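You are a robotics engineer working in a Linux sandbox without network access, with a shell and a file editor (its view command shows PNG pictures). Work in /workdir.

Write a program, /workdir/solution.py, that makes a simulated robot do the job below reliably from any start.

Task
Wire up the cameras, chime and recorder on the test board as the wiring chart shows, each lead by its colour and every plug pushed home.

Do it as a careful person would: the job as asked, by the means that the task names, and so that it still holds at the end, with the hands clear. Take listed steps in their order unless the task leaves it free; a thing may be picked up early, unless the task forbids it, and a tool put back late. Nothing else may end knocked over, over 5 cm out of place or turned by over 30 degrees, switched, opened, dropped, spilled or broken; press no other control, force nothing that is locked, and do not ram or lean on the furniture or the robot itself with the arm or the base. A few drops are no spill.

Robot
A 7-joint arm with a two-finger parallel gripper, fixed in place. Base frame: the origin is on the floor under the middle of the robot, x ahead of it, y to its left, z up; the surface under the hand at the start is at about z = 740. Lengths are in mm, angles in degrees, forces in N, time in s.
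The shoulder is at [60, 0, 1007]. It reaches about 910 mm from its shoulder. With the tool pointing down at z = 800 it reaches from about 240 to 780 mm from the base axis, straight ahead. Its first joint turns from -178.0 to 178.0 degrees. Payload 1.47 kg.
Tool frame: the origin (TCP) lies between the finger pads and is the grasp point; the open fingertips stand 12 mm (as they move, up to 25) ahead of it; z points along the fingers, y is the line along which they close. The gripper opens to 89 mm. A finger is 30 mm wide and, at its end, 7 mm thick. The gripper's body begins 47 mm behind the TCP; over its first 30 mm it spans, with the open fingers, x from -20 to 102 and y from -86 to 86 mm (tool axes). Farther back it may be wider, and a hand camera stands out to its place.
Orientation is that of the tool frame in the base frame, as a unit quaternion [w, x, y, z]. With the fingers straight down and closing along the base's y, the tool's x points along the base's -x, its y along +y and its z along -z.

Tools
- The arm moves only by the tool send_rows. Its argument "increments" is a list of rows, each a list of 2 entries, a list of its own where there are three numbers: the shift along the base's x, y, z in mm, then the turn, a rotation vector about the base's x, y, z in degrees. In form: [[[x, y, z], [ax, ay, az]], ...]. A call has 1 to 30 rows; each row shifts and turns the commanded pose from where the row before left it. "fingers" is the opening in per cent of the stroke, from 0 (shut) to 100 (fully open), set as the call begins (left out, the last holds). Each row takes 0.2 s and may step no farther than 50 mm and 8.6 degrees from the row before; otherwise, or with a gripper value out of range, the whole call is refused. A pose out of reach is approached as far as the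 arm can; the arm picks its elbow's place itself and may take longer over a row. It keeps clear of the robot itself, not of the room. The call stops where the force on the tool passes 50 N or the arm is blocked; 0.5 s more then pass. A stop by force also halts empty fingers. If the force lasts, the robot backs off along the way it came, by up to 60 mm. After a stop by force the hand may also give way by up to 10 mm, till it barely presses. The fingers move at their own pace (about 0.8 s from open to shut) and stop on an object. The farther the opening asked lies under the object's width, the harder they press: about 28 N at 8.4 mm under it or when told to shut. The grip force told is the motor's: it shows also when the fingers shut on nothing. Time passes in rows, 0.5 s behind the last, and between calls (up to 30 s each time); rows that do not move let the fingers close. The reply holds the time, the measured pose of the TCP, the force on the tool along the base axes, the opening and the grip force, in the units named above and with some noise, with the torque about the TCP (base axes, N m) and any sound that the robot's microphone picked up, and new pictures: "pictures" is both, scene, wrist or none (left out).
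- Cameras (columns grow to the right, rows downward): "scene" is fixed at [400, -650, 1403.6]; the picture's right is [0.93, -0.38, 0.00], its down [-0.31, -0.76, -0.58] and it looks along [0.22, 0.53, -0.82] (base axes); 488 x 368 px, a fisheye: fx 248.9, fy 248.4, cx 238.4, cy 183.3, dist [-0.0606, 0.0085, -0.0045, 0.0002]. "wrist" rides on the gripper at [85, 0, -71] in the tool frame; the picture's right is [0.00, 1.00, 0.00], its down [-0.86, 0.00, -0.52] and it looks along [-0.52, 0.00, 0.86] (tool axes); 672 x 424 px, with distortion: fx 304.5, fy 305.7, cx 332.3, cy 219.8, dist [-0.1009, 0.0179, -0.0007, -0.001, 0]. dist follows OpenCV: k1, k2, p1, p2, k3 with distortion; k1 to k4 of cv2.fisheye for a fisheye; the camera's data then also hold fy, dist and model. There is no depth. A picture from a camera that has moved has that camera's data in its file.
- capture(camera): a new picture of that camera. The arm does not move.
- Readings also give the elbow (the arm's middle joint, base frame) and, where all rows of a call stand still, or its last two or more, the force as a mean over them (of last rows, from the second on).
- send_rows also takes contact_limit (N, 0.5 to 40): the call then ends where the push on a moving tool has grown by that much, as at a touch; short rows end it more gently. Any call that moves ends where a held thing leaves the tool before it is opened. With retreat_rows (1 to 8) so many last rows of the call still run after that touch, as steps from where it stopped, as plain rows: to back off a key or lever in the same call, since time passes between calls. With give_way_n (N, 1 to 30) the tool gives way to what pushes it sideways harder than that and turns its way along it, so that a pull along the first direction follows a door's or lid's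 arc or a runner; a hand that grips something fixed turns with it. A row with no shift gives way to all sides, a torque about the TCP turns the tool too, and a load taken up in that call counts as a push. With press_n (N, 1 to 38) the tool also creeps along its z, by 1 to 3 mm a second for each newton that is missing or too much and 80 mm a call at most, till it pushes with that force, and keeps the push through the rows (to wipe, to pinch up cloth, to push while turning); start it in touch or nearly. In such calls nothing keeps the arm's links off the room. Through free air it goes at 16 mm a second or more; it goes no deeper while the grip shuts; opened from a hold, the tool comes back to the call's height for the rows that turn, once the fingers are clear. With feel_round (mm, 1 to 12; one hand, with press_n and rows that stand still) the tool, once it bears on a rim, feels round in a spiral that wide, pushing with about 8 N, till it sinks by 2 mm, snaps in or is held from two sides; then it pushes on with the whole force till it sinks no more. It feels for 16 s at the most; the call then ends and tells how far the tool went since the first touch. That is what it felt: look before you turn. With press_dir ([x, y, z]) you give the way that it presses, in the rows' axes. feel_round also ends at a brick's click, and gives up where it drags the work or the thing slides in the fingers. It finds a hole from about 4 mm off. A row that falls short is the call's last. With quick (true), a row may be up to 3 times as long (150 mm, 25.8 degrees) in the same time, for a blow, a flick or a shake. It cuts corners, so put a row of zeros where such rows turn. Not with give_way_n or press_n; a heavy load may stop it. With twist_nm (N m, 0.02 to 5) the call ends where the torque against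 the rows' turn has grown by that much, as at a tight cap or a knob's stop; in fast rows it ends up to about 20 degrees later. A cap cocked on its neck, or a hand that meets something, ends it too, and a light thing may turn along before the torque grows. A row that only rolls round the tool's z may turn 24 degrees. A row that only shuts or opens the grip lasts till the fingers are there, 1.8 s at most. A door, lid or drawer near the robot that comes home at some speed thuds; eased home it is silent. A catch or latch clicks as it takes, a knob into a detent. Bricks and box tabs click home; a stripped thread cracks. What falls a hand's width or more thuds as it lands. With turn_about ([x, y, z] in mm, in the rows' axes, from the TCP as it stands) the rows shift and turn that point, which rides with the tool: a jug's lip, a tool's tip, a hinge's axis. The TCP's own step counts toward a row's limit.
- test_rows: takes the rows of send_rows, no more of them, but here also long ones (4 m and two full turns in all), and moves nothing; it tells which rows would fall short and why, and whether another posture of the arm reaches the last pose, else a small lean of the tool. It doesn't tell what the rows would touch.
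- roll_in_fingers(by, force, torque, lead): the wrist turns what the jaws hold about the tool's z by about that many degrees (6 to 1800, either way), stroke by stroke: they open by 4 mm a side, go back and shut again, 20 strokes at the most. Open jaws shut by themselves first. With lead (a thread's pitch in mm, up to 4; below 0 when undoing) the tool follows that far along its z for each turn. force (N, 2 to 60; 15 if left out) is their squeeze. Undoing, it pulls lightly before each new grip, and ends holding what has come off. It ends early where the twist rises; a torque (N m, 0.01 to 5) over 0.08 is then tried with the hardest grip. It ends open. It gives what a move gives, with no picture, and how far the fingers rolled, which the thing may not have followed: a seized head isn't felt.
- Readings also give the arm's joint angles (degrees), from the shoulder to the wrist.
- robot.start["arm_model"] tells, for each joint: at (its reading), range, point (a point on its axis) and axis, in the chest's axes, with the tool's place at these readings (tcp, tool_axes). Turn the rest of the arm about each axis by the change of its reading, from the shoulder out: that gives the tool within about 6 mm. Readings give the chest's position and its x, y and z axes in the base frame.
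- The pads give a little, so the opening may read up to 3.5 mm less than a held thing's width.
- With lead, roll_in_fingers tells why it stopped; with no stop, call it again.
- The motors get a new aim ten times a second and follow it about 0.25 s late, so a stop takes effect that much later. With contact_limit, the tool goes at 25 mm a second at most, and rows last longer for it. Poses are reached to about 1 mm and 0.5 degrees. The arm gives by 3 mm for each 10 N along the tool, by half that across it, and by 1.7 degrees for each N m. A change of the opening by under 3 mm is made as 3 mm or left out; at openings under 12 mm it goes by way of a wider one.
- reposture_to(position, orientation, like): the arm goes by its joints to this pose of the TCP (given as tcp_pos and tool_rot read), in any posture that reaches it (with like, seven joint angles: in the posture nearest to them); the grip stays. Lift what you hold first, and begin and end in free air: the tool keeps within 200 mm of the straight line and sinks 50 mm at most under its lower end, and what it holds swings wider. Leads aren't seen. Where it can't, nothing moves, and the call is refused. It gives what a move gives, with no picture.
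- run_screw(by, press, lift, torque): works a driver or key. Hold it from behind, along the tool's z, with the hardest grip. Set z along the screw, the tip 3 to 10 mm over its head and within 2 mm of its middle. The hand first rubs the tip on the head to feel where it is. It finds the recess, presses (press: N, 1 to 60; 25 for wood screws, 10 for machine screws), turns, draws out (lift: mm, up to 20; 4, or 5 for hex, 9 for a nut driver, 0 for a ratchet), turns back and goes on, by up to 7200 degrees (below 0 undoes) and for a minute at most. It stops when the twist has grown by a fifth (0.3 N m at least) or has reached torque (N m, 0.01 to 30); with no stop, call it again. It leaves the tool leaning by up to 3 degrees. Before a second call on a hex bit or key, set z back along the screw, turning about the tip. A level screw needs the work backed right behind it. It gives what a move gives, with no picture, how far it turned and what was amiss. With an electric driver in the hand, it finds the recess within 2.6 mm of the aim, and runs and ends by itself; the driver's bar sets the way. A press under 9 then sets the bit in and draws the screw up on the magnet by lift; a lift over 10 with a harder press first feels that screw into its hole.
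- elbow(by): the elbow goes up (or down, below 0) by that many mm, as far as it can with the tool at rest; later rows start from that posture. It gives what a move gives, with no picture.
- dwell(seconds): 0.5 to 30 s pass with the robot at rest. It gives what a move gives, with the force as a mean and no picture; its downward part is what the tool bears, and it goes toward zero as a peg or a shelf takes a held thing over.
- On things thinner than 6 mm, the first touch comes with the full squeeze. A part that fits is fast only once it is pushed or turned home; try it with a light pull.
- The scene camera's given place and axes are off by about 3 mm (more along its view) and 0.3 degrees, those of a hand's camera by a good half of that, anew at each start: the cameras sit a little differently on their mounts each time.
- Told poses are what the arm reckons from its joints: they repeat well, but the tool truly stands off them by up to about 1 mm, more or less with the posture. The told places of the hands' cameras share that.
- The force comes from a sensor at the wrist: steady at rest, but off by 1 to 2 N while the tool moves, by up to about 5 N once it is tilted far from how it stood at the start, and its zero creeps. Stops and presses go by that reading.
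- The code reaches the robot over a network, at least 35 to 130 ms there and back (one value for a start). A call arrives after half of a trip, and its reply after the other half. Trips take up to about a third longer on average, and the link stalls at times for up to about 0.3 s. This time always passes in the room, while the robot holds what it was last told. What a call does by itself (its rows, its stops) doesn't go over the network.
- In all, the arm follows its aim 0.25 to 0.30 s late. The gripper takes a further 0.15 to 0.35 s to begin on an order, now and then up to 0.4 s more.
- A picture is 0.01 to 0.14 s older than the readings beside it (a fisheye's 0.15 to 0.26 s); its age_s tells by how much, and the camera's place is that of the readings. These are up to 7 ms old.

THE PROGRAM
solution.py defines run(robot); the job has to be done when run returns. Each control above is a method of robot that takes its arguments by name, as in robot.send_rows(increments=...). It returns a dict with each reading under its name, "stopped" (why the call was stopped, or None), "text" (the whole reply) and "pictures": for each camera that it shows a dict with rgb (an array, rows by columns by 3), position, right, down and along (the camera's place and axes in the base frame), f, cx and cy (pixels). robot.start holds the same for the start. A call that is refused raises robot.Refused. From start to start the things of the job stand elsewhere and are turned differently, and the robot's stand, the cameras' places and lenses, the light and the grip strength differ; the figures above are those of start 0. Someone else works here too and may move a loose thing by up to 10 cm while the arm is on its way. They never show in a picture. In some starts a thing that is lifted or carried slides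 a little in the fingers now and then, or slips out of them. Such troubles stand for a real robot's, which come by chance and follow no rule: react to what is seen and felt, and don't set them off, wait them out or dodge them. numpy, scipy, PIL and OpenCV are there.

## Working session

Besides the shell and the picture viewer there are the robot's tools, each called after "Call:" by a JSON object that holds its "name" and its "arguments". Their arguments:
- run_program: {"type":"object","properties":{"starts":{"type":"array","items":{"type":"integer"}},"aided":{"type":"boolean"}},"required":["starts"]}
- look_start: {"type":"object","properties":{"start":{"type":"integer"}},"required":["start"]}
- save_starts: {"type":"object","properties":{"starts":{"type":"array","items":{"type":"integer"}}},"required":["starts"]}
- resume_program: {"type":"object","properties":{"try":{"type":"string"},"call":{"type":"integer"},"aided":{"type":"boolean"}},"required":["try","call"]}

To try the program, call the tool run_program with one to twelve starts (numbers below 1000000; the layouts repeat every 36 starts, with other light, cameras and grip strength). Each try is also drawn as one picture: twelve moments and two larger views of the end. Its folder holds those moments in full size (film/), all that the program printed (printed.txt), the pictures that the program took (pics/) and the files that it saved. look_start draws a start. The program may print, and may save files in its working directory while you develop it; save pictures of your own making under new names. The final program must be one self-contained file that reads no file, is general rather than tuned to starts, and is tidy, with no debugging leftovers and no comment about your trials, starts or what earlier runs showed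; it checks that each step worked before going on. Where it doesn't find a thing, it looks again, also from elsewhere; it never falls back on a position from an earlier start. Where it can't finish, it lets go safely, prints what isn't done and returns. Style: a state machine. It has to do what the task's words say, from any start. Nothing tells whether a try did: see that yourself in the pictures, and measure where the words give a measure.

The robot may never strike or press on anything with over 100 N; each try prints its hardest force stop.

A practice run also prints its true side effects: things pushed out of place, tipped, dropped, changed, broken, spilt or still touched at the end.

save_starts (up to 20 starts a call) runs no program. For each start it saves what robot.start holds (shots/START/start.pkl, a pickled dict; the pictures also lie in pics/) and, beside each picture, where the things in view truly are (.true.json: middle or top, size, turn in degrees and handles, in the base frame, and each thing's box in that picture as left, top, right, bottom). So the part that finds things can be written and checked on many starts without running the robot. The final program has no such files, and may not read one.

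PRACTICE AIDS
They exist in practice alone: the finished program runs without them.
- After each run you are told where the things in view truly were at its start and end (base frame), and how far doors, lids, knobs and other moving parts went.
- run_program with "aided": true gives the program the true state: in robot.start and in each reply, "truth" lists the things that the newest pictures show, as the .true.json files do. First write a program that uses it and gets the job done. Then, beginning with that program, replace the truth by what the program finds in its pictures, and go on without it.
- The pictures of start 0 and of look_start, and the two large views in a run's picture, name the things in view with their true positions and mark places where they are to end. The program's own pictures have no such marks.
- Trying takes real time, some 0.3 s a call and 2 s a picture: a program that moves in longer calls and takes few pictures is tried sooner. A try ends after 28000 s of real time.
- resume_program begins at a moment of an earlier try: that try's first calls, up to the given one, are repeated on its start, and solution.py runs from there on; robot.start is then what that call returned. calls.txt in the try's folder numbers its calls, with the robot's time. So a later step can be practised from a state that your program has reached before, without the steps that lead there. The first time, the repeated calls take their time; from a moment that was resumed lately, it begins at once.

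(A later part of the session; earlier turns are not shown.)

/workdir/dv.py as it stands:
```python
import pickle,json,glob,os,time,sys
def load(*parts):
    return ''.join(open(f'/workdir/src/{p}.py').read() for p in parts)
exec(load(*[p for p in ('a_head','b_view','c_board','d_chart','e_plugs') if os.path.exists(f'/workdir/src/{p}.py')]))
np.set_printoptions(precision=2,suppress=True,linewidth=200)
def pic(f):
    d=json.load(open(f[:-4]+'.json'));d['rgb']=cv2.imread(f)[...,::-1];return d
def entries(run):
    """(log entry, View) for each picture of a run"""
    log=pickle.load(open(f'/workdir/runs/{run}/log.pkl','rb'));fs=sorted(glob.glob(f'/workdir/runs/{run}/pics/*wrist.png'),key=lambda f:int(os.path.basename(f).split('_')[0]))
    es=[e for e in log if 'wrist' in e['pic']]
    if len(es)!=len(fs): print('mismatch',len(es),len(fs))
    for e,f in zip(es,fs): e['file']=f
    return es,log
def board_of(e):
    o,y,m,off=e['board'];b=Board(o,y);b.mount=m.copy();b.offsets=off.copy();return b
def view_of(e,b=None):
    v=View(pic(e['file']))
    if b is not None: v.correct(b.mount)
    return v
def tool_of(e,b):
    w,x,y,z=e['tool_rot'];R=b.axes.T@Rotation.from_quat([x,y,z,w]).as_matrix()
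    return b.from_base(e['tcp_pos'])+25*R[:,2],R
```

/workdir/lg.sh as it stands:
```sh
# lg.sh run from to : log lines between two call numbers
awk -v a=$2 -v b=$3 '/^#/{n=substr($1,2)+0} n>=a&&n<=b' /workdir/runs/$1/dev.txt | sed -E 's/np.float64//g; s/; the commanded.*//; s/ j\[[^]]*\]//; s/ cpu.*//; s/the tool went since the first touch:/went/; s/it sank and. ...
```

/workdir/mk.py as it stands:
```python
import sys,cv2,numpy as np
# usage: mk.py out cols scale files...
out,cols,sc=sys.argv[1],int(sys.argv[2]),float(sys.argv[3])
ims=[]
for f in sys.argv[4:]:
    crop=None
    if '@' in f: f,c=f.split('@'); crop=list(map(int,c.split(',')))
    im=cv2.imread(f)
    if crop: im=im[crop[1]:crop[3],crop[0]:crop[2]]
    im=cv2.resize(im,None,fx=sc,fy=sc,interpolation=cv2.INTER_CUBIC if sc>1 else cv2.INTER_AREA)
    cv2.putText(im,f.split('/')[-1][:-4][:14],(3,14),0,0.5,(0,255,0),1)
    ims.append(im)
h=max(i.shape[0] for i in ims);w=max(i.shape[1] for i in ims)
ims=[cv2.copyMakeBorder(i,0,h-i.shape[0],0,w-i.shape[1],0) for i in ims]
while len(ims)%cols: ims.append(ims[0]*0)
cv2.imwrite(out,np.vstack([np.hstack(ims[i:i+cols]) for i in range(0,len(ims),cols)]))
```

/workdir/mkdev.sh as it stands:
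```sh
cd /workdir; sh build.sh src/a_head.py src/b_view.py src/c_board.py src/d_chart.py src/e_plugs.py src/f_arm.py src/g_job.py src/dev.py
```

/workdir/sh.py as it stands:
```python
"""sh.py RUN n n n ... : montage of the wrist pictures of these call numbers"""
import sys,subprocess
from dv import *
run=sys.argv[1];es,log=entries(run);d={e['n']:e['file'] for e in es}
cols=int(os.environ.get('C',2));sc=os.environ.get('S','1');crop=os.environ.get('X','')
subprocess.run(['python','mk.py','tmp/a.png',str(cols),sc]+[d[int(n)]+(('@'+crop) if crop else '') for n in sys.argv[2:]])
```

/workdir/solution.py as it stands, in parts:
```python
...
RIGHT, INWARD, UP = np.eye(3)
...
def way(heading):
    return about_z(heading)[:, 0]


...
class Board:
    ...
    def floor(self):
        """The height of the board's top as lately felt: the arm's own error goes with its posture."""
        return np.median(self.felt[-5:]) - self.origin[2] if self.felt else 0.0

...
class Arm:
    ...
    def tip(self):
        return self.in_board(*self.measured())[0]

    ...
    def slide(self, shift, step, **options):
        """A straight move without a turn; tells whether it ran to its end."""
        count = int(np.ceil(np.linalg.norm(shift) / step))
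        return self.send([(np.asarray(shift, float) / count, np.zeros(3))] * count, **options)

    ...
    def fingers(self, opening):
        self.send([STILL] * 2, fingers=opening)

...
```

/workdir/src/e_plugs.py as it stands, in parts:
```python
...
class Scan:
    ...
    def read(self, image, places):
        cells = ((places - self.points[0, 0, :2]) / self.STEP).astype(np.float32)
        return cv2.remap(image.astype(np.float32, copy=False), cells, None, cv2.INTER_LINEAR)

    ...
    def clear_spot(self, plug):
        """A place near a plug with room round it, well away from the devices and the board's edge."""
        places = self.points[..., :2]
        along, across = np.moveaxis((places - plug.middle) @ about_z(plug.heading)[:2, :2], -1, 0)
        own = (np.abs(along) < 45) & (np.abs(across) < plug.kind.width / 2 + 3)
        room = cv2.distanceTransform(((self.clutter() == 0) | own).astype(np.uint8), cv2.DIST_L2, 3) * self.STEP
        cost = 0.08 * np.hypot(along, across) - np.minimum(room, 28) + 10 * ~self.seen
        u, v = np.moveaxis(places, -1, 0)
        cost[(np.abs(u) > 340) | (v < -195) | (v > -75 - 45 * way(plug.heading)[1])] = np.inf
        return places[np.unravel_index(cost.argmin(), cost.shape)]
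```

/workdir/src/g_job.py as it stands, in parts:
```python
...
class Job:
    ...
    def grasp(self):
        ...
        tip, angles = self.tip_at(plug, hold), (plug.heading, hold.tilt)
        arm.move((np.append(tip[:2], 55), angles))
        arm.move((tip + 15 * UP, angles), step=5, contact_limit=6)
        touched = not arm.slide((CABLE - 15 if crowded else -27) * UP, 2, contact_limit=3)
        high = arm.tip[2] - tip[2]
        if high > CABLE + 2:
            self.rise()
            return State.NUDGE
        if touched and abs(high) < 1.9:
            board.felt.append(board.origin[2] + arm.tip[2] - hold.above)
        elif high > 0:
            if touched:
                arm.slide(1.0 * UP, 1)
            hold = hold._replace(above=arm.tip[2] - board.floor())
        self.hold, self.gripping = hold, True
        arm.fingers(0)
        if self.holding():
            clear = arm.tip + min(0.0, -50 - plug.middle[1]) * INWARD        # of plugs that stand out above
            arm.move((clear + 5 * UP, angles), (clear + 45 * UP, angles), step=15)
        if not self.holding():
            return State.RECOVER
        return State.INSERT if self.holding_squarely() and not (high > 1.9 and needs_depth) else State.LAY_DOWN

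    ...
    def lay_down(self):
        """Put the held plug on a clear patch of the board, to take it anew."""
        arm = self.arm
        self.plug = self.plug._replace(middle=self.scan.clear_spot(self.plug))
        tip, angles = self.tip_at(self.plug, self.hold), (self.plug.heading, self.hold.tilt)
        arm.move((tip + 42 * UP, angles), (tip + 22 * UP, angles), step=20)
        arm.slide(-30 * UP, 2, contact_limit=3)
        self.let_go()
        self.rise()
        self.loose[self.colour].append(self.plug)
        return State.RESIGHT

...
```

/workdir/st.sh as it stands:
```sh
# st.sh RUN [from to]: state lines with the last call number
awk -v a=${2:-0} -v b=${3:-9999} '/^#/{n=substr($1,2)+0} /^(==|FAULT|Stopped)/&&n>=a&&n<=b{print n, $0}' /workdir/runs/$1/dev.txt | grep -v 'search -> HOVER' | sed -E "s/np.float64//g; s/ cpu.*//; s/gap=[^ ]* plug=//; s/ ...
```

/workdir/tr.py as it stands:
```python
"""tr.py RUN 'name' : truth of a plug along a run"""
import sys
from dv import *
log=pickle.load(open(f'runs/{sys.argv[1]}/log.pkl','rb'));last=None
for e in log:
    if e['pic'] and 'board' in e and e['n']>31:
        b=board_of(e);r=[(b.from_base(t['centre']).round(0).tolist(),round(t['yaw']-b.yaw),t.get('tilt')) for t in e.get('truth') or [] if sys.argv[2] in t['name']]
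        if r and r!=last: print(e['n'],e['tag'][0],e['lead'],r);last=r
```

View /workdir/tmp/a.png

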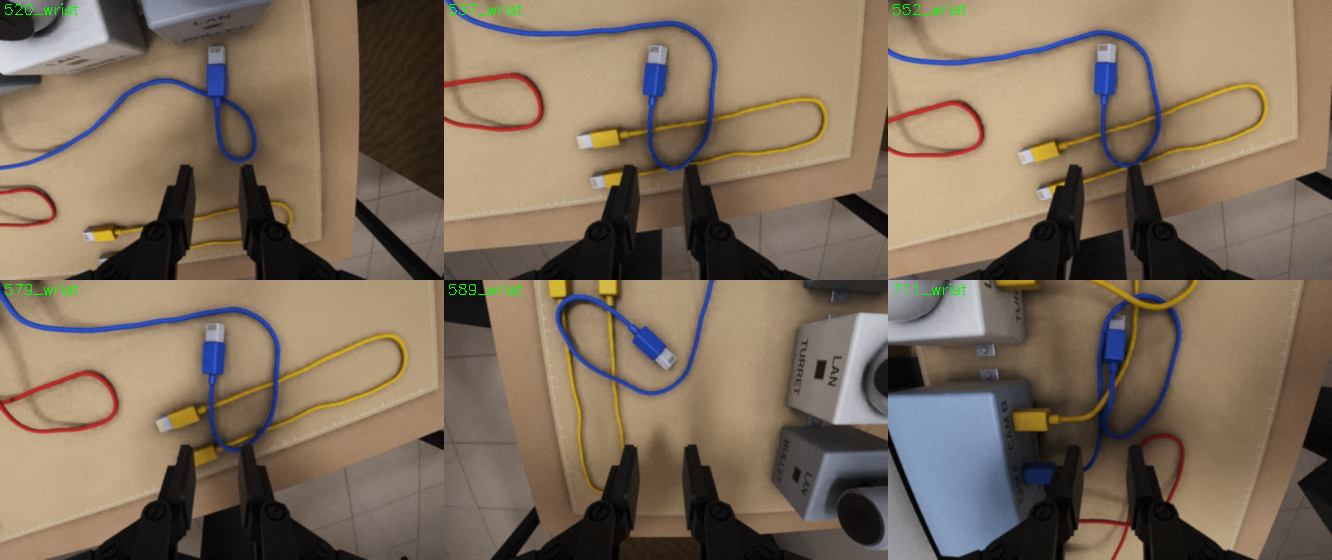

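```bash
cd /workdir && sh lg.sh 030_start440 532 548 | cut -c1-200; C=2 S=1 python sh.py 030_start440 532; python tr.py 030_start440 'yellow network' | cut -c1-150 | tail -12
```

```text
#532 t1416 hover:873 F[230.4, -162.2, 61.5] A[178.5, 12.0, -0.1] w28.1 f[0, 0, 1] PIC
== hover -> GRASP yellow s7 gap=None plug=('network', [167.1, -160.1], (177.9), (0.86)) tilt=12
#534 t1418 grasp:929 F[172.3, -160.7, 56.2] A[177.8, 3.1, -0.2] w28.1 f[0, 0, 1]
#535 t1420 grasp:930 F[172.7, -159.7, 16.5] A[177.9, 3.2, -0.1] w28.1 f[0, 0, 1]
#536 t1422 grasp:931 F[172.5, -160.6, 6.7] A[177.9, 3.2, -0.1] w28.1 f[0, 0, 1]
#537 t1423 grasp:943 F[172.9, -160.0, 9.4] A[177.9, 3.2, -0.2] w14.1 f[0, -1, 6] stops so far: 1, the hardest at 50 N row 1: the force on the tool pas
#538 t1425 grasp:946 F[172.5, -160.4, 52.3] A[178.0, 3.2, -0.1] w14.1 f[0, 0, 0] stops so far: 1, the hardest at 50 N
== grasp -> INSERT yellow s7 gap=None plug=('network', [167.1, -160.1], (177.9), (0.86)) tilt=3
#539 t1428 insert:1013 F[143.8, -99.8, 47.7] A[90.1, 3.0, 0.3] w14.4 f[0, 0, 1] stops so far: 1, the hardest at 50 N
#540 t1431 insert:1017 F[143.9, -33.6, 37.7] A[90.1, 2.9, 0.3] w14.4 f[0, 0, 1] stops so far: 1, the hardest at 50 N
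#541 t1433 press:578 F[144.2, -31.5, 36.0] A[90.0, 2.2, -0.0] w14.1 f[0, -9, 2] stops so far: 1, the hardest at 50 N
#542 t1434 press:578 F[144.2, -31.5, 35.5] A[89.9, 2.5, -0.0] w14.1 f[-1, -15, 5] stops so far: 1, the hardest at 50 N
#543 t1436 press:578 F[143.3, -30.8, 39.2] A[89.9, 4.6, -0.0] w14.1 f[0, 0, 1] stops so far: 1, the hardest at 50 N
#544 t1438 press:578 F[143.5, -30.2, 39.7] A[89.9, 2.8, -0.1] w14.1 f[0, -3, 2] stops so far: 1, the hardest at 50 N
#545 t1439 insert:1022 F[143.5, -44.4, 39.7] A[89.9, 3.0, 0.0] w0.0 f[0, 0, 1] stops so far: 1, the hardest at 50 N row 4: the held thing left the too
== insert -> RECOVER yellow s7 gap=None plug=('network', [167.1, -160.1], (177.9), (0.86)) tilt=3
#546 t1441 let_go:726 F[143.5, -44.4, 39.7] A[89.9, 3.0, 0.0] w28.1 f[0, 0, 1] stops so far: 1, the hardest at 50 N
#547 t1442 recover:1089 F[143.2, -69.5, 39.6] A[89.9, 3.0, 0.0] w28.1 f[0, 1, 1] stops so far: 1, the hardest at 50 N
#548 t1444 recover:1091 F[143.2, -69.2, 61.2] A[89.9, 3.0, 0.0] w28.1 f[0, 0, 1] stops so far: 1, the hardest at 50 N
== recover -> RESIGHT yellow s7 gap=None plug=('network', [167.1, -160.1], (177.9), (0.86)) tilt=3
231 check:1050 ('red', 4) [([165.0, -160.0, 6.0], 90, 90), ([164.0, -199.0, 6.0], 90, 90)]
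244 check:1050 ('red', 5) [([165.0, -160.0, 6.0], 90, 90), ([165.0, -200.0, 6.0], 90, 90)]
423 check:1050 ('blue', 6) [([165.0, -160.0, 6.0], 88, 90), ([165.0, -200.0, 6.0], 90, 90)]
506 resight:812 ('blue', 9) [([164.0, -160.0, 6.0], 88, 90), ([165.0, -200.0, 6.0], 90, 90)]
530 resight:812 ('blue', 9) [([164.0, -160.0, 6.0], 88, 90), ([164.0, -201.0, 6.0], 89, 90)]
549 resight:812 ('yellow', 7) [([129.0, -37.0, 7.0], 23, 82), ([123.0, -217.0, 6.0], 91, 90)]
582 check:1050 ('yellow', 7) [([144.0, -10.0, 38.0], 0, 89), ([121.0, -217.0, 6.0], 97, 90)]
598 check:1050 ('yellow', 8) [([144.0, -10.0, 38.0], 0, 89), ([234.0, -10.0, 38.0], 0, 90)]
604 look_over:743 ('yellow', 8) [([142.0, -12.0, 38.0], -1, 89), ([233.0, -13.0, 38.0], -1, 90)]
623 look_over:743 ('yellow', 8) [([144.0, -11.0, 38.0], 0, 89), ([234.0, -11.0, 38.0], 0, 90)]
625 survey:802 ('yellow', 8) [([144.0, -10.0, 38.0], 0, 89), ([234.0, -10.0, 38.0], 0, 90)]
631 sweep:841 ('yellow', 8) [([143.0, -10.0, 38.0], 0, 89), ([234.0, -10.0, 38.0], 0, 90)]
```

View /workdir/tmp/a.png

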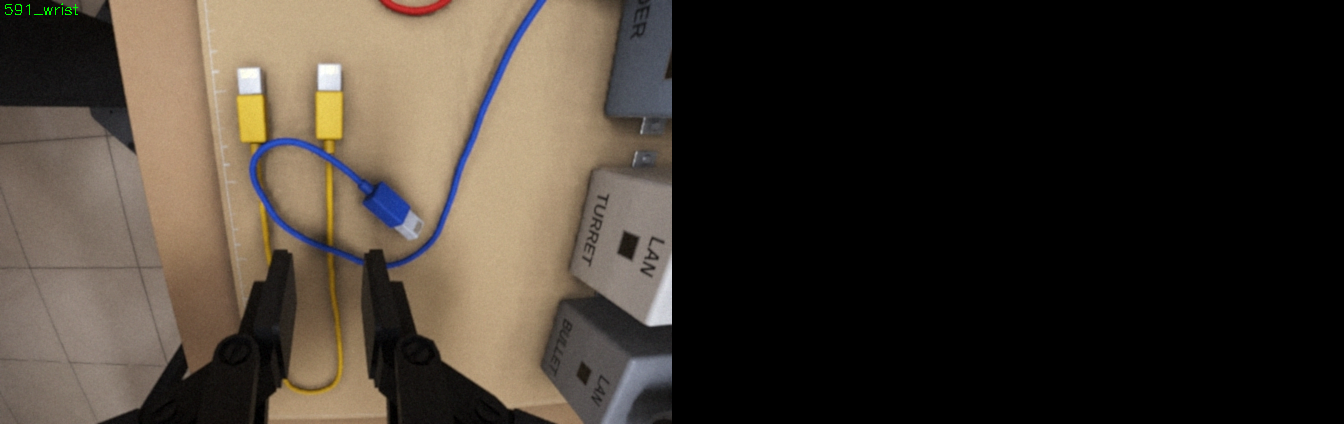

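```bash
cd /workdir && python - <<'E'
def edit(p,*pairs):
    s=open(p).read()
    for a,b in pairs:
        assert s.count(a)==1,(s.count(a),a)
        s=s.replace(a,b)
    open(p,'w').write(s)
edit('src/g_job.py',
("""        if touched and abs(high) < 1.9:
            board.felt.append(board.origin[2] + arm.tip[2] - hold.above)
        elif high > 0:
            if touched:
                arm.slide(1.0 * UP, 1)
            hold = hold._replace(above=arm.tip[2] - board.floor())
        self.hold, self.gripping = hold, True
        arm.fingers(0)
""","""        raised = high > 1.9 or high > 0 and not touched
        if touched and raised:
            arm.slide(1.0 * UP, 1)
        elif touched and high > -1.9:
            board.felt.append(board.origin[2] + arm.tip[2] - hold.above)
        self.gripping = True
        arm.fingers(0)
        self.hold = hold._replace(above=arm.tip[2] - board.floor()) if raised else hold
"""),
("and not (high > 1.9 and needs_depth) else","and not (raised and needs_depth) else"),
('''        """Put the held plug on a clear patch of the board, to take it anew."""
        arm = self.arm
        self.plug = self.plug._replace(middle=self.scan.clear_spot(self.plug))
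''','''        """Put the held plug on a clear patch of the board, to take it anew.  It points to the left,
        as the leads are laid out, so that no twist in its cable rolls it over."""
        arm = self.arm
        self.plug = self.plug._replace(middle=self.scan.clear_spot(self.plug), heading=180.0)
'''))
edit('src/e_plugs.py',
("cost[(np.abs(u) > 340) | (v < -195) | (v > -75 - 45 * way(plug.heading)[1])] = np.inf","cost[(u < -330) | (u > 200) | (v < -195) | (v > -80)] = np.inf"))
E
sh mkdev.sh; python -c "exec(open('/workdir/solution.py').read().split('# ======== DEV')[0])"
```

```text
(no output)
```

Call:
{"name": "run_program", "arguments": {"starts": [432,434,436,435,442,464,433,437,438,440,443], "aided": true}}

```text
start 432: the program ran to its end; ended at 814 s after 351 calls; force stops 0; side effects: none; picture: runs/031_start432/film.png
truly, at the start (base frame, mm): black lead middle [208.0, 534.0, 750.0]; black usb plug middle [141.0, 629.0, 752.0], turned 45.0 degrees; black small usb plug middle [113.0, 600.0, 752.0], turned 45.0 degrees; white lead middle [152.0, 478.0, 750.0]; white usb plug middle [84.0, 572.0, 752.0], turned 45.0 degrees; white small usb plug middle [56.0, 544.0, 752.0], turned 45.0 degrees; red lead middle [357.0, 330.0, 750.0]; red usb plug middle [290.0, 425.0, 752.0], turned 45.0 degrees; red round plug middle [262.0, 396.0, 753.0], turned 45.0 degrees; blue lead middle [563.0, 183.0, 751.0]; blue network plug middle [494.0, 279.0, 754.0], turned 45.0 degrees; blue network plug middle [466.0, 251.0, 754.0], turned 45.0 degrees; yellow lead middle [506.0, 126.0, 751.0]; yellow network plug middle [437.0, 222.0, 754.0], turned 45.0 degrees; yellow network plug middle [409.0, 194.0, 754.0], turned 45.0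 degrees; test board middle [387.0, 406.0, 799.0], turned -45.0 degrees
truly, at the end (base frame, mm): black lead middle [347.0, 509.0, 768.0]; black usb plug middle [382.0, 496.0, 786.0], turned -44.0 degrees; black small usb plug middle [257.0, 601.0, 752.0], turned -92.0 degrees; white lead middle [308.0, 484.0, 776.0]; white usb plug middle [357.0, 523.0, 786.0], turned -45.0 degrees; white small usb plug middle [286.0, 594.0, 786.0], turned -45.0 degrees; red lead middle [414.0, 359.0, 767.0]; red usb plug middle [409.0, 471.0, 786.0], turned -45.0 degrees; red round plug middle [467.0, 414.0, 786.0], turned -45.0 degrees; blue lead middle [580.0, 252.0, 765.0]; blue network plug middle [503.0, 382.0, 786.0], turned -45.0 degrees; blue network plug middle [661.0, 224.0, 786.0], turned -45.0 degrees; yellow lead middle [546.0, 236.0, 766.0]; yellow network plug middle [534.0, 351.0, 786.0], turned -45.0 degrees; yellow network plug middle [598.0, 287.0, 786.0], turned -45.0 degrees; test board middle [396.0, 414.0, 799.0], turned -45.0 degrees
variant 0
wired 10 {'find_board': 1, 'hover': 24, 'grasp': 15, 'lay_down': 5, 'resight': 5, 'recover': 5} unwind 1 short 0

start 434: the program ran to its end; ended at 961 s after 404 calls; force stops 0; side effects: none; picture: runs/031_start434/film.png
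truly, at the start (base frame, mm): black lead middle [278.0, 612.0, 750.0]; black usb plug middle [214.0, 708.0, 752.0], turned 43.0 degrees; black small usb plug middle [185.0, 681.0, 752.0], turned 43.0 degrees; white lead middle [219.0, 557.0, 750.0]; white usb plug middle [155.0, 654.0, 752.0], turned 43.0 degrees; white small usb plug middle [126.0, 626.0, 752.0], turned 43.0 degrees; red lead middle [420.0, 402.0, 750.0]; red usb plug middle [356.0, 499.0, 752.0], turned 43.0 degrees; red round plug middle [327.0, 472.0, 753.0], turned 43.0 degrees; blue lead middle [620.0, 248.0, 751.0]; blue network plug middle [554.0, 347.0, 754.0], turned 43.0 degrees; blue network plug middle [525.0, 319.0, 754.0], turned 43.0 degrees; yellow lead middle [561.0, 193.0, 751.0]; yellow network plug middle [496.0, 292.0, 754.0], turned 43.0 degrees; yellow network plug middle [467.0, 264.0, 754.0], turned 43.0 degrees
truly, at the end (base frame, mm): black lead middle [345.0, 604.0, 768.0]; black usb plug middle [454.0, 568.0, 786.0], turned -45.0 degrees; black small usb plug middle [283.0, 739.0, 786.0], turned -44.0 degrees; white lead middle [318.0, 548.0, 766.0]; white usb plug middle [428.0, 594.0, 786.0], turned -45.0 degrees; white small usb plug middle [357.0, 665.0, 786.0], turned -45.0 degrees; red lead middle [486.0, 430.0, 767.0]; red usb plug middle [480.0, 542.0, 786.0], turned -45.0 degrees; red round plug middle [537.0, 484.0, 786.0], turned -46.0 degrees; blue lead middle [618.0, 316.0, 765.0]; blue network plug middle [732.0, 294.0, 786.0], turned -45.0 degrees; blue network plug middle [573.0, 453.0, 785.0], turned -45.0 degrees; yellow lead middle [611.0, 305.0, 768.0]; yellow network plug middle [605.0, 421.0, 786.0], turned -45.0 degrees; yellow network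 plug middle [668.0, 358.0, 786.0], turned -45.0 degrees; test board middle [467.0, 485.0, 799.0], turned -45.0 degrees
truly, parts that move: light switch rocker turns from -7 (shut) to 7 (open) degrees: 7 at the start, 7 to 7 on the way, 7 at the end
variant 1
wired 10 {'find_board': 1, 'hover': 26, 'grasp': 15, 'lay_down': 5, 'reseat': 1, 'resight': 9, 'recover': 9} unwind 4 short 0

start 436: the program ran to its end; ended at 882 s after 400 calls; force stops 0; side effects: none; picture: runs/031_start436/film.png
truly, at the start (base frame, mm): black lead middle [366.0, 490.0, 750.0]; black usb plug middle [299.0, 585.0, 752.0], turned 45.0 degrees; white lead middle [309.0, 434.0, 750.0]; white usb plug middle [243.0, 529.0, 752.0], turned 45.0 degrees; white small usb plug middle [214.0, 500.0, 752.0], turned 45.0 degrees; red lead middle [514.0, 285.0, 750.0]; red usb plug middle [447.0, 380.0, 752.0], turned 45.0 degrees; red round plug middle [419.0, 352.0, 753.0], turned 45.0 degrees; blue lead middle [719.0, 137.0, 751.0]; blue network plug middle [650.0, 233.0, 754.0], turned 45.0 degrees; blue network plug middle [622.0, 205.0, 754.0], turned 45.0 degrees; yellow lead middle [662.0, 80.0, 751.0]; yellow network plug middle [594.0, 177.0, 754.0], turned 45.0 degrees; yellow network plug middle [565.0, 149.0, 754.0], turned 45.0 degrees
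truly, at the end (base frame, mm): black lead middle [448.0, 501.0, 768.0]; black usb plug middle [557.0, 464.0, 786.0], turned -47.0 degrees; black small usb plug middle [386.0, 635.0, 786.0], turned -44.0 degrees; white lead middle [420.0, 445.0, 766.0]; white usb plug middle [531.0, 490.0, 786.0], turned -46.0 degrees; white small usb plug middle [460.0, 561.0, 786.0], turned -45.0 degrees; red lead middle [590.0, 325.0, 766.0]; red usb plug middle [584.0, 437.0, 786.0], turned -42.0 degrees; red round plug middle [641.0, 381.0, 786.0], turned -46.0 degrees; blue lead middle [755.0, 220.0, 766.0]; blue network plug middle [677.0, 349.0, 786.0], turned -45.0 degrees; blue network plug middle [835.0, 191.0, 786.0], turned -45.0 degrees; yellow lead middle [723.0, 203.0, 766.0]; yellow network plug middle [708.0, 317.0, 786.0], turned -45.0 degrees; yellow network plug middle [772.0, 254.0, 786.0], turned -45.0 degrees; test board middle [571.0, 381.0, 799.0], turned -45.0 degrees
truly, parts that move: light switch rocker turns from -7 (shut) to 7 (open) degrees: 7 at the start, 7 to 7 on the way, 7 at the end
variant 2
wired 10 {'find_board': 1, 'hover': 25, 'grasp': 20, 'lay_down': 10, 'resight': 10, 'recover': 10} unwind 0 short 2

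start 435: the program ran to its end; ended at 1603 s after 568 calls; force stops 0; side effects: none; picture: runs/031_start435/film.png
truly, at the start (base frame, mm): black lead middle [316.0, 507.0, 750.0]; black usb plug middle [250.0, 602.0, 752.0], turned 45.0 degrees; black small usb plug middle [222.0, 574.0, 752.0], turned 45.0 degrees; white lead middle [260.0, 451.0, 750.0]; white usb plug middle [193.0, 546.0, 752.0], turned 45.0 degrees; white small usb plug middle [165.0, 518.0, 752.0], turned 45.0 degrees; red lead middle [464.0, 301.0, 750.0]; red usb plug middle [398.0, 397.0, 752.0], turned 45.0 degrees; red round plug middle [369.0, 369.0, 753.0], turned 45.0 degrees; blue lead middle [668.0, 152.0, 751.0]; blue network plug middle [600.0, 249.0, 754.0], turned 45.0 degrees; blue network plug middle [572.0, 221.0, 754.0], turned 45.0 degrees; yellow lead middle [611.0, 96.0, 751.0]; yellow network plug middle [543.0, 193.0, 754.0], turned 45.0 degrees; yellow network plug middle [515.0, 165.0, 754.0], turned 45.0 degrees
truly, at the end (base frame, mm): black lead middle [348.0, 487.0, 760.0]; black usb plug middle [400.0, 444.0, 756.0], turned 33.0 degrees; black small usb plug middle [316.0, 635.0, 786.0], turned -45.0 degrees; white lead middle [351.0, 444.0, 766.0]; white usb plug middle [461.0, 490.0, 786.0], turned -45.0 degrees; white small usb plug middle [390.0, 560.0, 786.0], turned -45.0 degrees; red lead middle [531.0, 327.0, 766.0]; red usb plug middle [514.0, 437.0, 786.0], turned -43.0 degrees; red round plug middle [571.0, 381.0, 786.0], turned -46.0 degrees; blue lead middle [645.0, 222.0, 758.0]; blue network plug middle [607.0, 349.0, 786.0], turned -45.0 degrees; blue network plug middle [596.0, 217.0, 756.0], turned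 127.0 degrees; yellow lead middle [654.0, 209.0, 761.0]; yellow network plug middle [638.0, 317.0, 786.0], turned -45.0 degrees; yellow network plug middle [701.0, 254.0, 786.0], turned -47.0 degrees; test board middle [501.0, 381.0, 799.0], turned -45.0 degrees
variant 3
wired 8 {'find_board': 2, 'hover': 32, 'grasp': 25, 'lay_down': 16, 'resight': 17, 'recover': 6} unwind 6 short 0

start 442: the program ran to its end; ended at 764 s after 323 calls; force stops 0; side effects: none; picture: runs/031_start442/film.png
truly, at the start (base frame, mm): black lead middle [288.0, 510.0, 750.0]; black usb plug middle [222.0, 606.0, 752.0], turned 44.0 degrees; black small usb plug middle [194.0, 578.0, 752.0], turned 44.0 degrees; white lead middle [231.0, 454.0, 750.0]; white usb plug middle [165.0, 550.0, 752.0], turned 44.0 degrees; white small usb plug middle [137.0, 522.0, 752.0], turned 44.0 degrees; red lead middle [434.0, 302.0, 750.0]; red usb plug middle [368.0, 399.0, 752.0], turned 44.0 degrees; red round plug middle [339.0, 371.0, 753.0], turned 44.0 degrees; blue lead middle [636.0, 152.0, 751.0]; blue network plug middle [569.0, 249.0, 754.0], turned 44.0 degrees; blue network plug middle [540.0, 221.0, 754.0], turned 44.0 degrees; yellow lead middle [579.0, 96.0, 751.0]; yellow network plug middle [512.0, 194.0, 754.0], turned 44.0 degrees; yellow network plug middle [483.0, 166.0, 754.0], turned 44.0 degrees
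truly, at the end (base frame, mm): black lead middle [365.0, 514.0, 768.0]; black usb plug middle [474.0, 477.0, 786.0], turned -45.0 degrees; black small usb plug middle [303.0, 648.0, 786.0], turned -45.0 degrees; white lead middle [331.0, 464.0, 766.0]; white usb plug middle [448.0, 503.0, 786.0], turned -45.0 degrees; white small usb plug middle [377.0, 574.0, 786.0], turned -45.0 degrees; red lead middle [507.0, 337.0, 766.0]; red usb plug middle [501.0, 449.0, 786.0], turned -41.0 degrees; red round plug middle [557.0, 393.0, 786.0], turned -46.0 degrees; blue lead middle [674.0, 234.0, 765.0]; blue network plug middle [594.0, 361.0, 786.0], turned -44.0 degrees; blue network plug middle [752.0, 203.0, 786.0], turned -45.0 degrees; yellow lead middle [646.0, 218.0, 766.0]; yellow network plug middle [625.0, 331.0, 786.0], turned -45.0 degrees; yellow network plug middle [689.0, 267.0, 786.0], turned -45.0 degrees; test board middle [488.0, 394.0, 799.0], turned -45.0 degrees
variant 4
wired 10 {'find_board': 1, 'hover': 23, 'grasp': 16, 'lay_down': 6, 'resight': 6, 'recover': 5} unwind 1 short 0

start 464: the program ran to its end; ended at 1795 s after 595 calls; force stops 0; side effects: none; picture: runs/031_start464/film.png
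truly, at the start (base frame, mm): black lead middle [197.0, 625.0, 750.0]; black usb plug middle [132.0, 721.0, 752.0], turned 44.0 degrees; black small usb plug middle [103.0, 694.0, 752.0], turned 44.0 degrees; white lead middle [139.0, 570.0, 750.0]; white usb plug middle [74.0, 666.0, 752.0], turned 44.0 degrees; white small usb plug middle [45.0, 638.0, 752.0], turned 44.0 degrees; red lead middle [341.0, 417.0, 750.0]; red usb plug middle [276.0, 513.0, 752.0], turned 44.0 degrees; red round plug middle [247.0, 486.0, 753.0], turned 44.0 degrees; blue lead middle [542.0, 265.0, 751.0]; blue network plug middle [476.0, 363.0, 754.0], turned 44.0 degrees; blue network plug middle [447.0, 335.0, 754.0], turned 44.0 degrees; yellow lead middle [485.0, 210.0, 751.0]; yellow network plug middle [418.0, 308.0, 754.0], turned 44.0 degrees; yellow network plug middle [389.0, 280.0, 754.0], turned 44.0 degrees
truly, at the end (base frame, mm): black lead middle [222.0, 573.0, 761.0]; black usb plug middle [235.0, 480.0, 759.0], turned 2.0 degrees; black small usb plug middle [199.0, 752.0, 786.0], turned -44.0 degrees; white lead middle [249.0, 575.0, 770.0]; white usb plug middle [344.0, 608.0, 786.0], turned -45.0 degrees; white small usb plug middle [273.0, 678.0, 786.0], turned -45.0 degrees; red lead middle [398.0, 443.0, 767.0]; red usb plug middle [396.0, 555.0, 786.0], turned -45.0 degrees; red round plug middle [453.0, 498.0, 786.0], turned -46.0 degrees; blue lead middle [529.0, 340.0, 758.0]; blue network plug middle [490.0, 466.0, 786.0], turned -45.0 degrees; blue network plug middle [482.0, 334.0, 757.0], turned 84.0 degrees; yellow lead middle [533.0, 325.0, 762.0]; yellow network plug middle [520.0, 435.0, 786.0], turned -45.0 degrees; yellow network plug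 middle [583.0, 370.0, 786.0], turned -43.0 degrees; test board middle [383.0, 498.0, 799.0], turned -45.0 degrees
variant 5
wired 8 {'find_board': 2, 'hover': 39, 'grasp': 26, 'lay_down': 16, 'resight': 17, 'recover': 6, 'nudge': 1} unwind 4 short 0

start 433: the program ran to its end; ended at 1216 s after 469 calls; force stops 0; side effects: none; picture: runs/031_start433/film.png
truly, at the start (base frame, mm): black lead middle [234.0, 571.0, 750.0]; black usb plug middle [168.0, 667.0, 752.0], turned 45.0 degrees; black small usb plug middle [140.0, 639.0, 752.0], turned 45.0 degrees; white lead middle [177.0, 515.0, 750.0]; white usb plug middle [111.0, 611.0, 752.0], turned 45.0 degrees; white small usb plug middle [83.0, 582.0, 752.0], turned 45.0 degrees; red lead middle [381.0, 365.0, 750.0]; red usb plug middle [315.0, 461.0, 752.0], turned 45.0 degrees; red round plug middle [286.0, 433.0, 753.0], turned 45.0 degrees; blue lead middle [585.0, 216.0, 751.0]; blue network plug middle [517.0, 313.0, 754.0], turned 45.0 degrees; blue network plug middle [488.0, 285.0, 754.0], turned 45.0 degrees; yellow lead middle [527.0, 160.0, 751.0]; yellow network plug middle [431.0, 229.0, 754.0], turned 45.0 degrees; light switch rocker middle [413.0, 838.0, 1193.0], turned to 7.0 degrees (shut -7.0, open 7.0); test board middle [412.0, 441.0, 799.0], turned -45.0 degrees
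truly, at the end (base frame, mm): black lead middle [306.0, 574.0, 768.0]; black usb plug middle [414.0, 536.0, 786.0], turned -46.0 degrees; black small usb plug middle [244.0, 707.0, 786.0], turned -45.0 degrees; white lead middle [278.0, 517.0, 766.0]; white usb plug middle [388.0, 562.0, 786.0], turned -45.0 degrees; white small usb plug middle [318.0, 633.0, 786.0], turned -45.0 degrees; red lead middle [446.0, 399.0, 767.0]; red usb plug middle [441.0, 510.0, 786.0], turned -45.0 degrees; red round plug middle [498.0, 453.0, 786.0], turned -46.0 degrees; blue lead middle [518.0, 325.0, 758.0]; blue network plug middle [515.0, 422.0, 754.0], turned -48.0 degrees; blue network plug middle [534.0, 420.0, 785.0], turned -43.0 degrees; yellow lead middle [564.0, 274.0, 764.0]; yellow network plug middle [565.0, 390.0, 786.0], turned -45.0 degrees; yellow network plug middle [629.0, 327.0, 786.0], turned -45.0 degrees; test board middle [428.0, 453.0, 799.0], turned -45.0 degrees
truly, parts that move: light switch rocker turns from -7 (shut) to 7 (open) degrees: 7 at the start, 7 to 7 on the way, 7 at the end
variant 6
wired 9 {'find_board': 2, 'hover': 27, 'grasp': 14, 'lay_down': 5, 'resight': 11, 'recover': 11} unwind 2 short 0

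start 437: the program ran to its end; ended at 577 s after 247 calls; force stops 0; side effects: none; picture: runs/031_start437/film.png
truly, at the start (base frame, mm): black lead middle [184.0, 543.0, 750.0]; red lead middle [328.0, 334.0, 750.0]; red usb plug middle [263.0, 431.0, 752.0], turned 44.0 degrees; red round plug middle [234.0, 403.0, 753.0], turned 44.0 degrees; blue lead middle [529.0, 182.0, 751.0]; blue network plug middle [463.0, 280.0, 754.0], turned 44.0 degrees; blue network plug middle [434.0, 252.0, 754.0], turned 44.0 degrees; yellow lead middle [471.0, 127.0, 751.0]; yellow network plug middle [405.0, 225.0, 754.0], turned 44.0 degrees; yellow network plug middle [376.0, 197.0, 754.0], turned 44.0 degrees; test board middle [360.0, 409.0, 799.0], turned -46.0 degrees
truly, at the end (base frame, mm): black lead middle [258.0, 546.0, 768.0]; black usb plug middle [370.0, 510.0, 786.0], turned -45.0 degrees; black small usb plug middle [199.0, 681.0, 786.0], turned -45.0 degrees; white lead middle [234.0, 491.0, 766.0]; white usb plug middle [344.0, 537.0, 786.0], turned -45.0 degrees; white small usb plug middle [273.0, 607.0, 786.0], turned -45.0 degrees; red lead middle [403.0, 372.0, 767.0]; red usb plug middle [397.0, 484.0, 786.0], turned -45.0 degrees; red round plug middle [454.0, 427.0, 786.0], turned -45.0 degrees; blue lead middle [567.0, 266.0, 765.0]; blue network plug middle [490.0, 395.0, 786.0], turned -45.0 degrees; blue network plug middle [648.0, 237.0, 786.0], turned -45.0 degrees; yellow lead middle [534.0, 248.0, 767.0]; yellow network plug middle [521.0, 364.0, 786.0], turned -45.0 degrees; yellow network plug middle [585.0, 300.0, 786.0], turned -45.0 degrees; test board middle [384.0, 427.0, 799.0], turned -45.0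 degrees
variant 7
wired 10 {'find_board': 1, 'hover': 13, 'grasp': 10} unwind 1 short 0

start 438: the program ran to its end; ended at 821 s after 331 calls; force stops 0; side effects: none; picture: runs/031_start438/film.png
truly, at the start (base frame, mm): black lead middle [338.0, 467.0, 750.0]; black usb plug middle [271.0, 561.0, 752.0], turned 45.0 degrees; black small usb plug middle [243.0, 533.0, 752.0], turned 45.0 degrees; white lead middle [282.0, 410.0, 750.0]; white usb plug middle [215.0, 504.0, 752.0], turned 45.0 degrees; white small usb plug middle [187.0, 476.0, 752.0], turned 45.0 degrees; red lead middle [488.0, 262.0, 750.0]; red usb plug middle [421.0, 357.0, 752.0], turned 45.0 degrees; red round plug middle [392.0, 329.0, 753.0], turned 45.0 degrees; blue lead middle [693.0, 115.0, 751.0]; blue network plug middle [624.0, 211.0, 754.0], turned 45.0 degrees; blue network plug middle [596.0, 183.0, 754.0], turned 45.0 degrees; yellow lead middle [637.0, 58.0, 751.0]; yellow network plug middle [568.0, 155.0, 754.0], turned 45.0 degrees; yellow network plug middle [540.0, 126.0, 754.0], turned 45.0 degrees; test board middle [518.0, 338.0, 799.0], turned -45.0 degrees
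truly, at the end (base frame, mm): black lead middle [415.0, 473.0, 768.0]; black usb plug middle [518.0, 433.0, 786.0], turned -46.0 degrees; black small usb plug middle [347.0, 604.0, 786.0], turned -45.0 degrees; white lead middle [382.0, 413.0, 766.0]; white usb plug middle [492.0, 459.0, 786.0], turned -45.0 degrees; white small usb plug middle [421.0, 529.0, 786.0], turned -45.0 degrees; red lead middle [550.0, 295.0, 767.0]; red usb plug middle [545.0, 407.0, 786.0], turned -45.0 degrees; red round plug middle [602.0, 350.0, 786.0], turned -46.0 degrees; blue lead middle [708.0, 182.0, 765.0]; blue network plug middle [638.0, 317.0, 786.0], turned -44.0 degrees; blue network plug middle [796.0, 159.0, 786.0], turned -45.0 degrees; yellow lead middle [681.0, 171.0, 766.0]; yellow network plug middle [669.0, 286.0, 786.0], turned -45.0 degrees; yellow network plug middle [733.0, 223.0, 786.0], turned -46.0 degrees; test board middle [532.0, 350.0, 799.0], turned -45.0 degrees
truly, parts that move: light switch rocker turns from -7 (shut) to 7 (open) degrees: 7 at the start, 7 to 7 on the way, 7 at the end
variant 8
wired 10 {'find_board': 3, 'hover': 16, 'grasp': 11, 'lay_down': 1, 'resight': 2, 'recover': 1} unwind 5 short 1

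start 440: the program ran to its end; ended at 1929 s after 694 calls; force stops 0; side effects: none; picture: runs/031_start440/film.png
truly, at the start (base frame, mm): black lead middle [195.0, 566.0, 750.0]; black usb plug middle [131.0, 663.0, 752.0], turned 43.0 degrees; black small usb plug middle [102.0, 635.0, 752.0], turned 43.0 degrees; white lead middle [137.0, 511.0, 750.0]; white usb plug middle [73.0, 608.0, 752.0], turned 43.0 degrees; white small usb plug middle [44.0, 580.0, 752.0], turned 43.0 degrees; red lead middle [338.0, 357.0, 750.0]; red usb plug middle [274.0, 454.0, 752.0], turned 43.0 degrees; red round plug middle [245.0, 427.0, 753.0], turned 43.0 degrees; blue lead middle [539.0, 204.0, 751.0]; blue network plug middle [473.0, 302.0, 754.0], turned 43.0 degrees; blue network plug middle [444.0, 275.0, 754.0], turned 43.0 degrees; yellow lead middle [481.0, 149.0, 751.0]; yellow network plug middle [415.0, 247.0, 754.0], turned 43.0 degrees; yellow network plug middle [386.0, 220.0, 754.0], turned 43.0 degrees; test board middle [371.0, 432.0, 799.0], turned -47.0 degrees
truly, at the end (base frame, mm): black lead middle [215.0, 509.0, 760.0]; black usb plug middle [243.0, 412.0, 758.0], turned 40.0 degrees; black small usb plug middle [193.0, 687.0, 786.0], turned -44.0 degrees; white lead middle [227.0, 497.0, 766.0]; white usb plug middle [338.0, 542.0, 786.0], turned -45.0 degrees; white small usb plug middle [267.0, 613.0, 786.0], turned -45.0 degrees; red lead middle [388.0, 376.0, 766.0]; red usb plug middle [391.0, 489.0, 786.0], turned -42.0 degrees; red round plug middle [448.0, 433.0, 786.0], turned -46.0 degrees; blue lead middle [557.0, 270.0, 767.0]; blue network plug middle [484.0, 400.0, 786.0], turned -43.0 degrees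; blue network plug middle [643.0, 242.0, 786.0], turned -45.0 degrees; yellow lead middle [528.0, 254.0, 766.0]; yellow network plug middle [515.0, 369.0, 786.0], turned -44.0 degrees; yellow network plug middle [579.0, 306.0, 786.0], turned -45.0 degrees; test board middle [378.0, 433.0, 799.0], turned -45.0 degrees
variant 9
wired 9 {'find_board': 2, 'hover': 36, 'grasp': 30, 'lay_down': 11, 'reseat': 2, 'resight': 18, 'recover': 3, 'nudge': 3} unwind 6 short 0

start 443: the program ran to its end; ended at 637 s after 266 calls; force stops 0; side effects: none; picture: runs/031_start443/film.png
truly, at the start (base frame, mm): black lead middle [230.0, 527.0, 750.0]; black usb plug middle [164.0, 623.0, 752.0], turned 45.0 degrees; black small usb plug middle [135.0, 594.0, 752.0], turned 45.0 degrees; white lead middle [173.0, 471.0, 750.0]; white usb plug middle [107.0, 566.0, 752.0], turned 45.0 degrees; white small usb plug middle [78.0, 538.0, 752.0], turned 45.0 degrees; red lead middle [377.0, 321.0, 750.0]; red usb plug middle [311.0, 416.0, 752.0], turned 45.0 degrees; red round plug middle [282.0, 388.0, 753.0], turned 45.0 degrees; blue lead middle [580.0, 171.0, 751.0]; blue network plug middle [512.0, 268.0, 754.0], turned 45.0 degrees; blue network plug middle [484.0, 240.0, 754.0], turned 45.0 degrees; yellow lead middle [523.0, 115.0, 751.0]; yellow network plug middle [455.0, 212.0, 754.0], turned 45.0 degrees; yellow network plug middle [427.0, 184.0, 754.0], turned 45.0 degrees
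truly, at the end (base frame, mm): black lead middle [284.0, 503.0, 764.0]; black usb plug middle [399.0, 482.0, 786.0], turned -45.0 degrees; black small usb plug middle [227.0, 653.0, 786.0], turned -45.0 degrees; white lead middle [262.0, 462.0, 766.0]; white usb plug middle [372.0, 508.0, 786.0], turned -45.0 degrees; white small usb plug middle [302.0, 579.0, 786.0], turned -45.0 degrees; red lead middle [439.0, 345.0, 767.0]; red usb plug middle [425.0, 455.0, 786.0], turned -44.0 degrees; red round plug middle [482.0, 399.0, 786.0], turned -45.0 degrees; blue lead middle [593.0, 234.0, 765.0]; blue network plug middle [519.0, 366.0, 786.0], turned -45.0 degrees; blue network plug middle [677.0, 208.0, 786.0], turned -45.0 degrees; yellow lead middle [562.0, 220.0, 767.0]; yellow network plug middle [550.0, 335.0, 786.0], turned -45.0 degrees; yellow network plug middle [613.0, 272.0, 786.0], turned -45.0 degrees; test board middle [412.0, 399.0, 799.0], turned -45.0 degrees
variant 11
wired 10 {'find_board': 1, 'hover': 22, 'grasp': 15, 'resight': 1, 'recover': 1, 'nudge': 4} unwind 2 short 0
```

```bash
cd /workdir; python tr.py 031_start432 'black small' | cut -c1-120; sh st.sh 031_start432 35 700 | cut -c1-130 | grep -E "black|FAULT|Stopped|inspect" | head -60
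```

```text
33 survey:802 (None, None) [([-330.0, -117.0, 4.0], 91, 90)]
36 sweep:841 (None, None) [([-331.0, -118.0, 5.0], 91, 90)]
52 insert:19 ('black', 3) [([-318.0, -117.0, 5.0], 93, 90)]
69 insert:19 ('black', 0) [([-317.0, -90.0, 5.0], 66, 90)]
94 check:1051 ('black', 0) [([-308.0, -12.0, 39.0], 0, 90)]
121 check:1051 ('black', 3) [([-230.0, -27.0, 5.0], -45, 90)]
158 check:1051 ('red', 4) [([-231.0, -28.0, 5.0], -44, 90)]
242 check:1051 ('white', 2) [([-229.0, -27.0, 5.0], -47, 90)]
44 hover -> GRASP black s3 USB, [-330.3, -78.3], 180.4, 0.96 tNone
50 grasp -> INSERT black s3 USB, [-330.3, -78.3], 180.4, 0.96 t3
50 FAULT drop, 3
52 Stopped in INSERT: injected drop
53 recover -> LAY_DOWN black s3 USB, [-330.3, -78.3], 180.4, 0.96 t3
57 lay_down -> RESIGHT black s3 USB, [-330.0, -80.0], 180.0, 0.96 t3
59 resight -> SEARCH black s3 USB, [-330.0, -80.0], 180.0, 0.96 t3
60 hover -> SEARCH black s3 USB, [-330.0, -80.0], 180.0, 0.96 t3
61 hover -> GRASP black s0 small USB, [-318.9, -116.7], 182.8, 0.96 t3
67 grasp -> INSERT black s0 small USB, [-318.9, -116.7], 182.8, 0.96 t5
67 FAULT drop, 0
69 Stopped in INSERT: injected drop
70 recover -> LAY_DOWN black s0 small USB, [-318.9, -116.7], 182.8, 0.96 t5
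74 lay_down -> RESIGHT black s0 small USB, [-319.0, -116.5], 180.0, 0.96 t5
76 resight -> SEARCH black s0 small USB, [-319.0, -116.5], 180.0, 0.96 t5
77 hover -> SEARCH black s0 small USB, [-319.0, -116.5], 180.0, 0.96 t5
78 hover -> GRASP black s0 small USB, [-318.8, -91.0], 155.7, 0.96 t5
84 grasp -> INSERT black s0 small USB, [-318.8, -91.0], 155.7, 0.96 t5
92 insert -> CHECK black s0 small USB, [-318.8, -91.0], 155.7, 0.96 t5
94 check -> SEARCH black s0 small USB, [-318.8, -91.0], 155.7, 0.96 t5
100 search -> SEARCH black s0 small USB, [-318.8, -91.0], 155.7, 0.96 t5
101 hover -> GRASP black s3 USB, [-266.1, -78.2], 137.3, 0.81 t5
107 grasp -> INSERT black s3 USB, [-266.1, -78.2], 137.3, 0.81 t19
119 insert -> CHECK black s3 USB, [-266.1, -78.2], 137.3, 0.81 t19
124 check -> SEARCH black s3 USB, [-266.1, -78.2], 137.3, 0.81 t19
132 FAULT drop, 4
134 Stopped in INSERT: injected drop
165 FAULT drop, 5
167 Stopped in INSERT: injected drop
198 FAULT drop, 2
200 Stopped in INSERT: injected drop
317 inspect -> CHECK yellow s3 network, [128.3, -211.7], 187.9, 0.92 t12
324 inspect -> CHECK yellow s3 network, [128.3, -211.7], 187.9, 0.92 t12
331 inspect -> CHECK yellow s3 network, [128.3, -211.7], 187.9, 0.92 t12
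338 inspect -> CHECK yellow s3 network, [128.3, -211.7], 187.9, 0.92 t12
345 inspect -> CHECK yellow s3 network, [128.3, -211.7], 187.9, 0.92 t12
```

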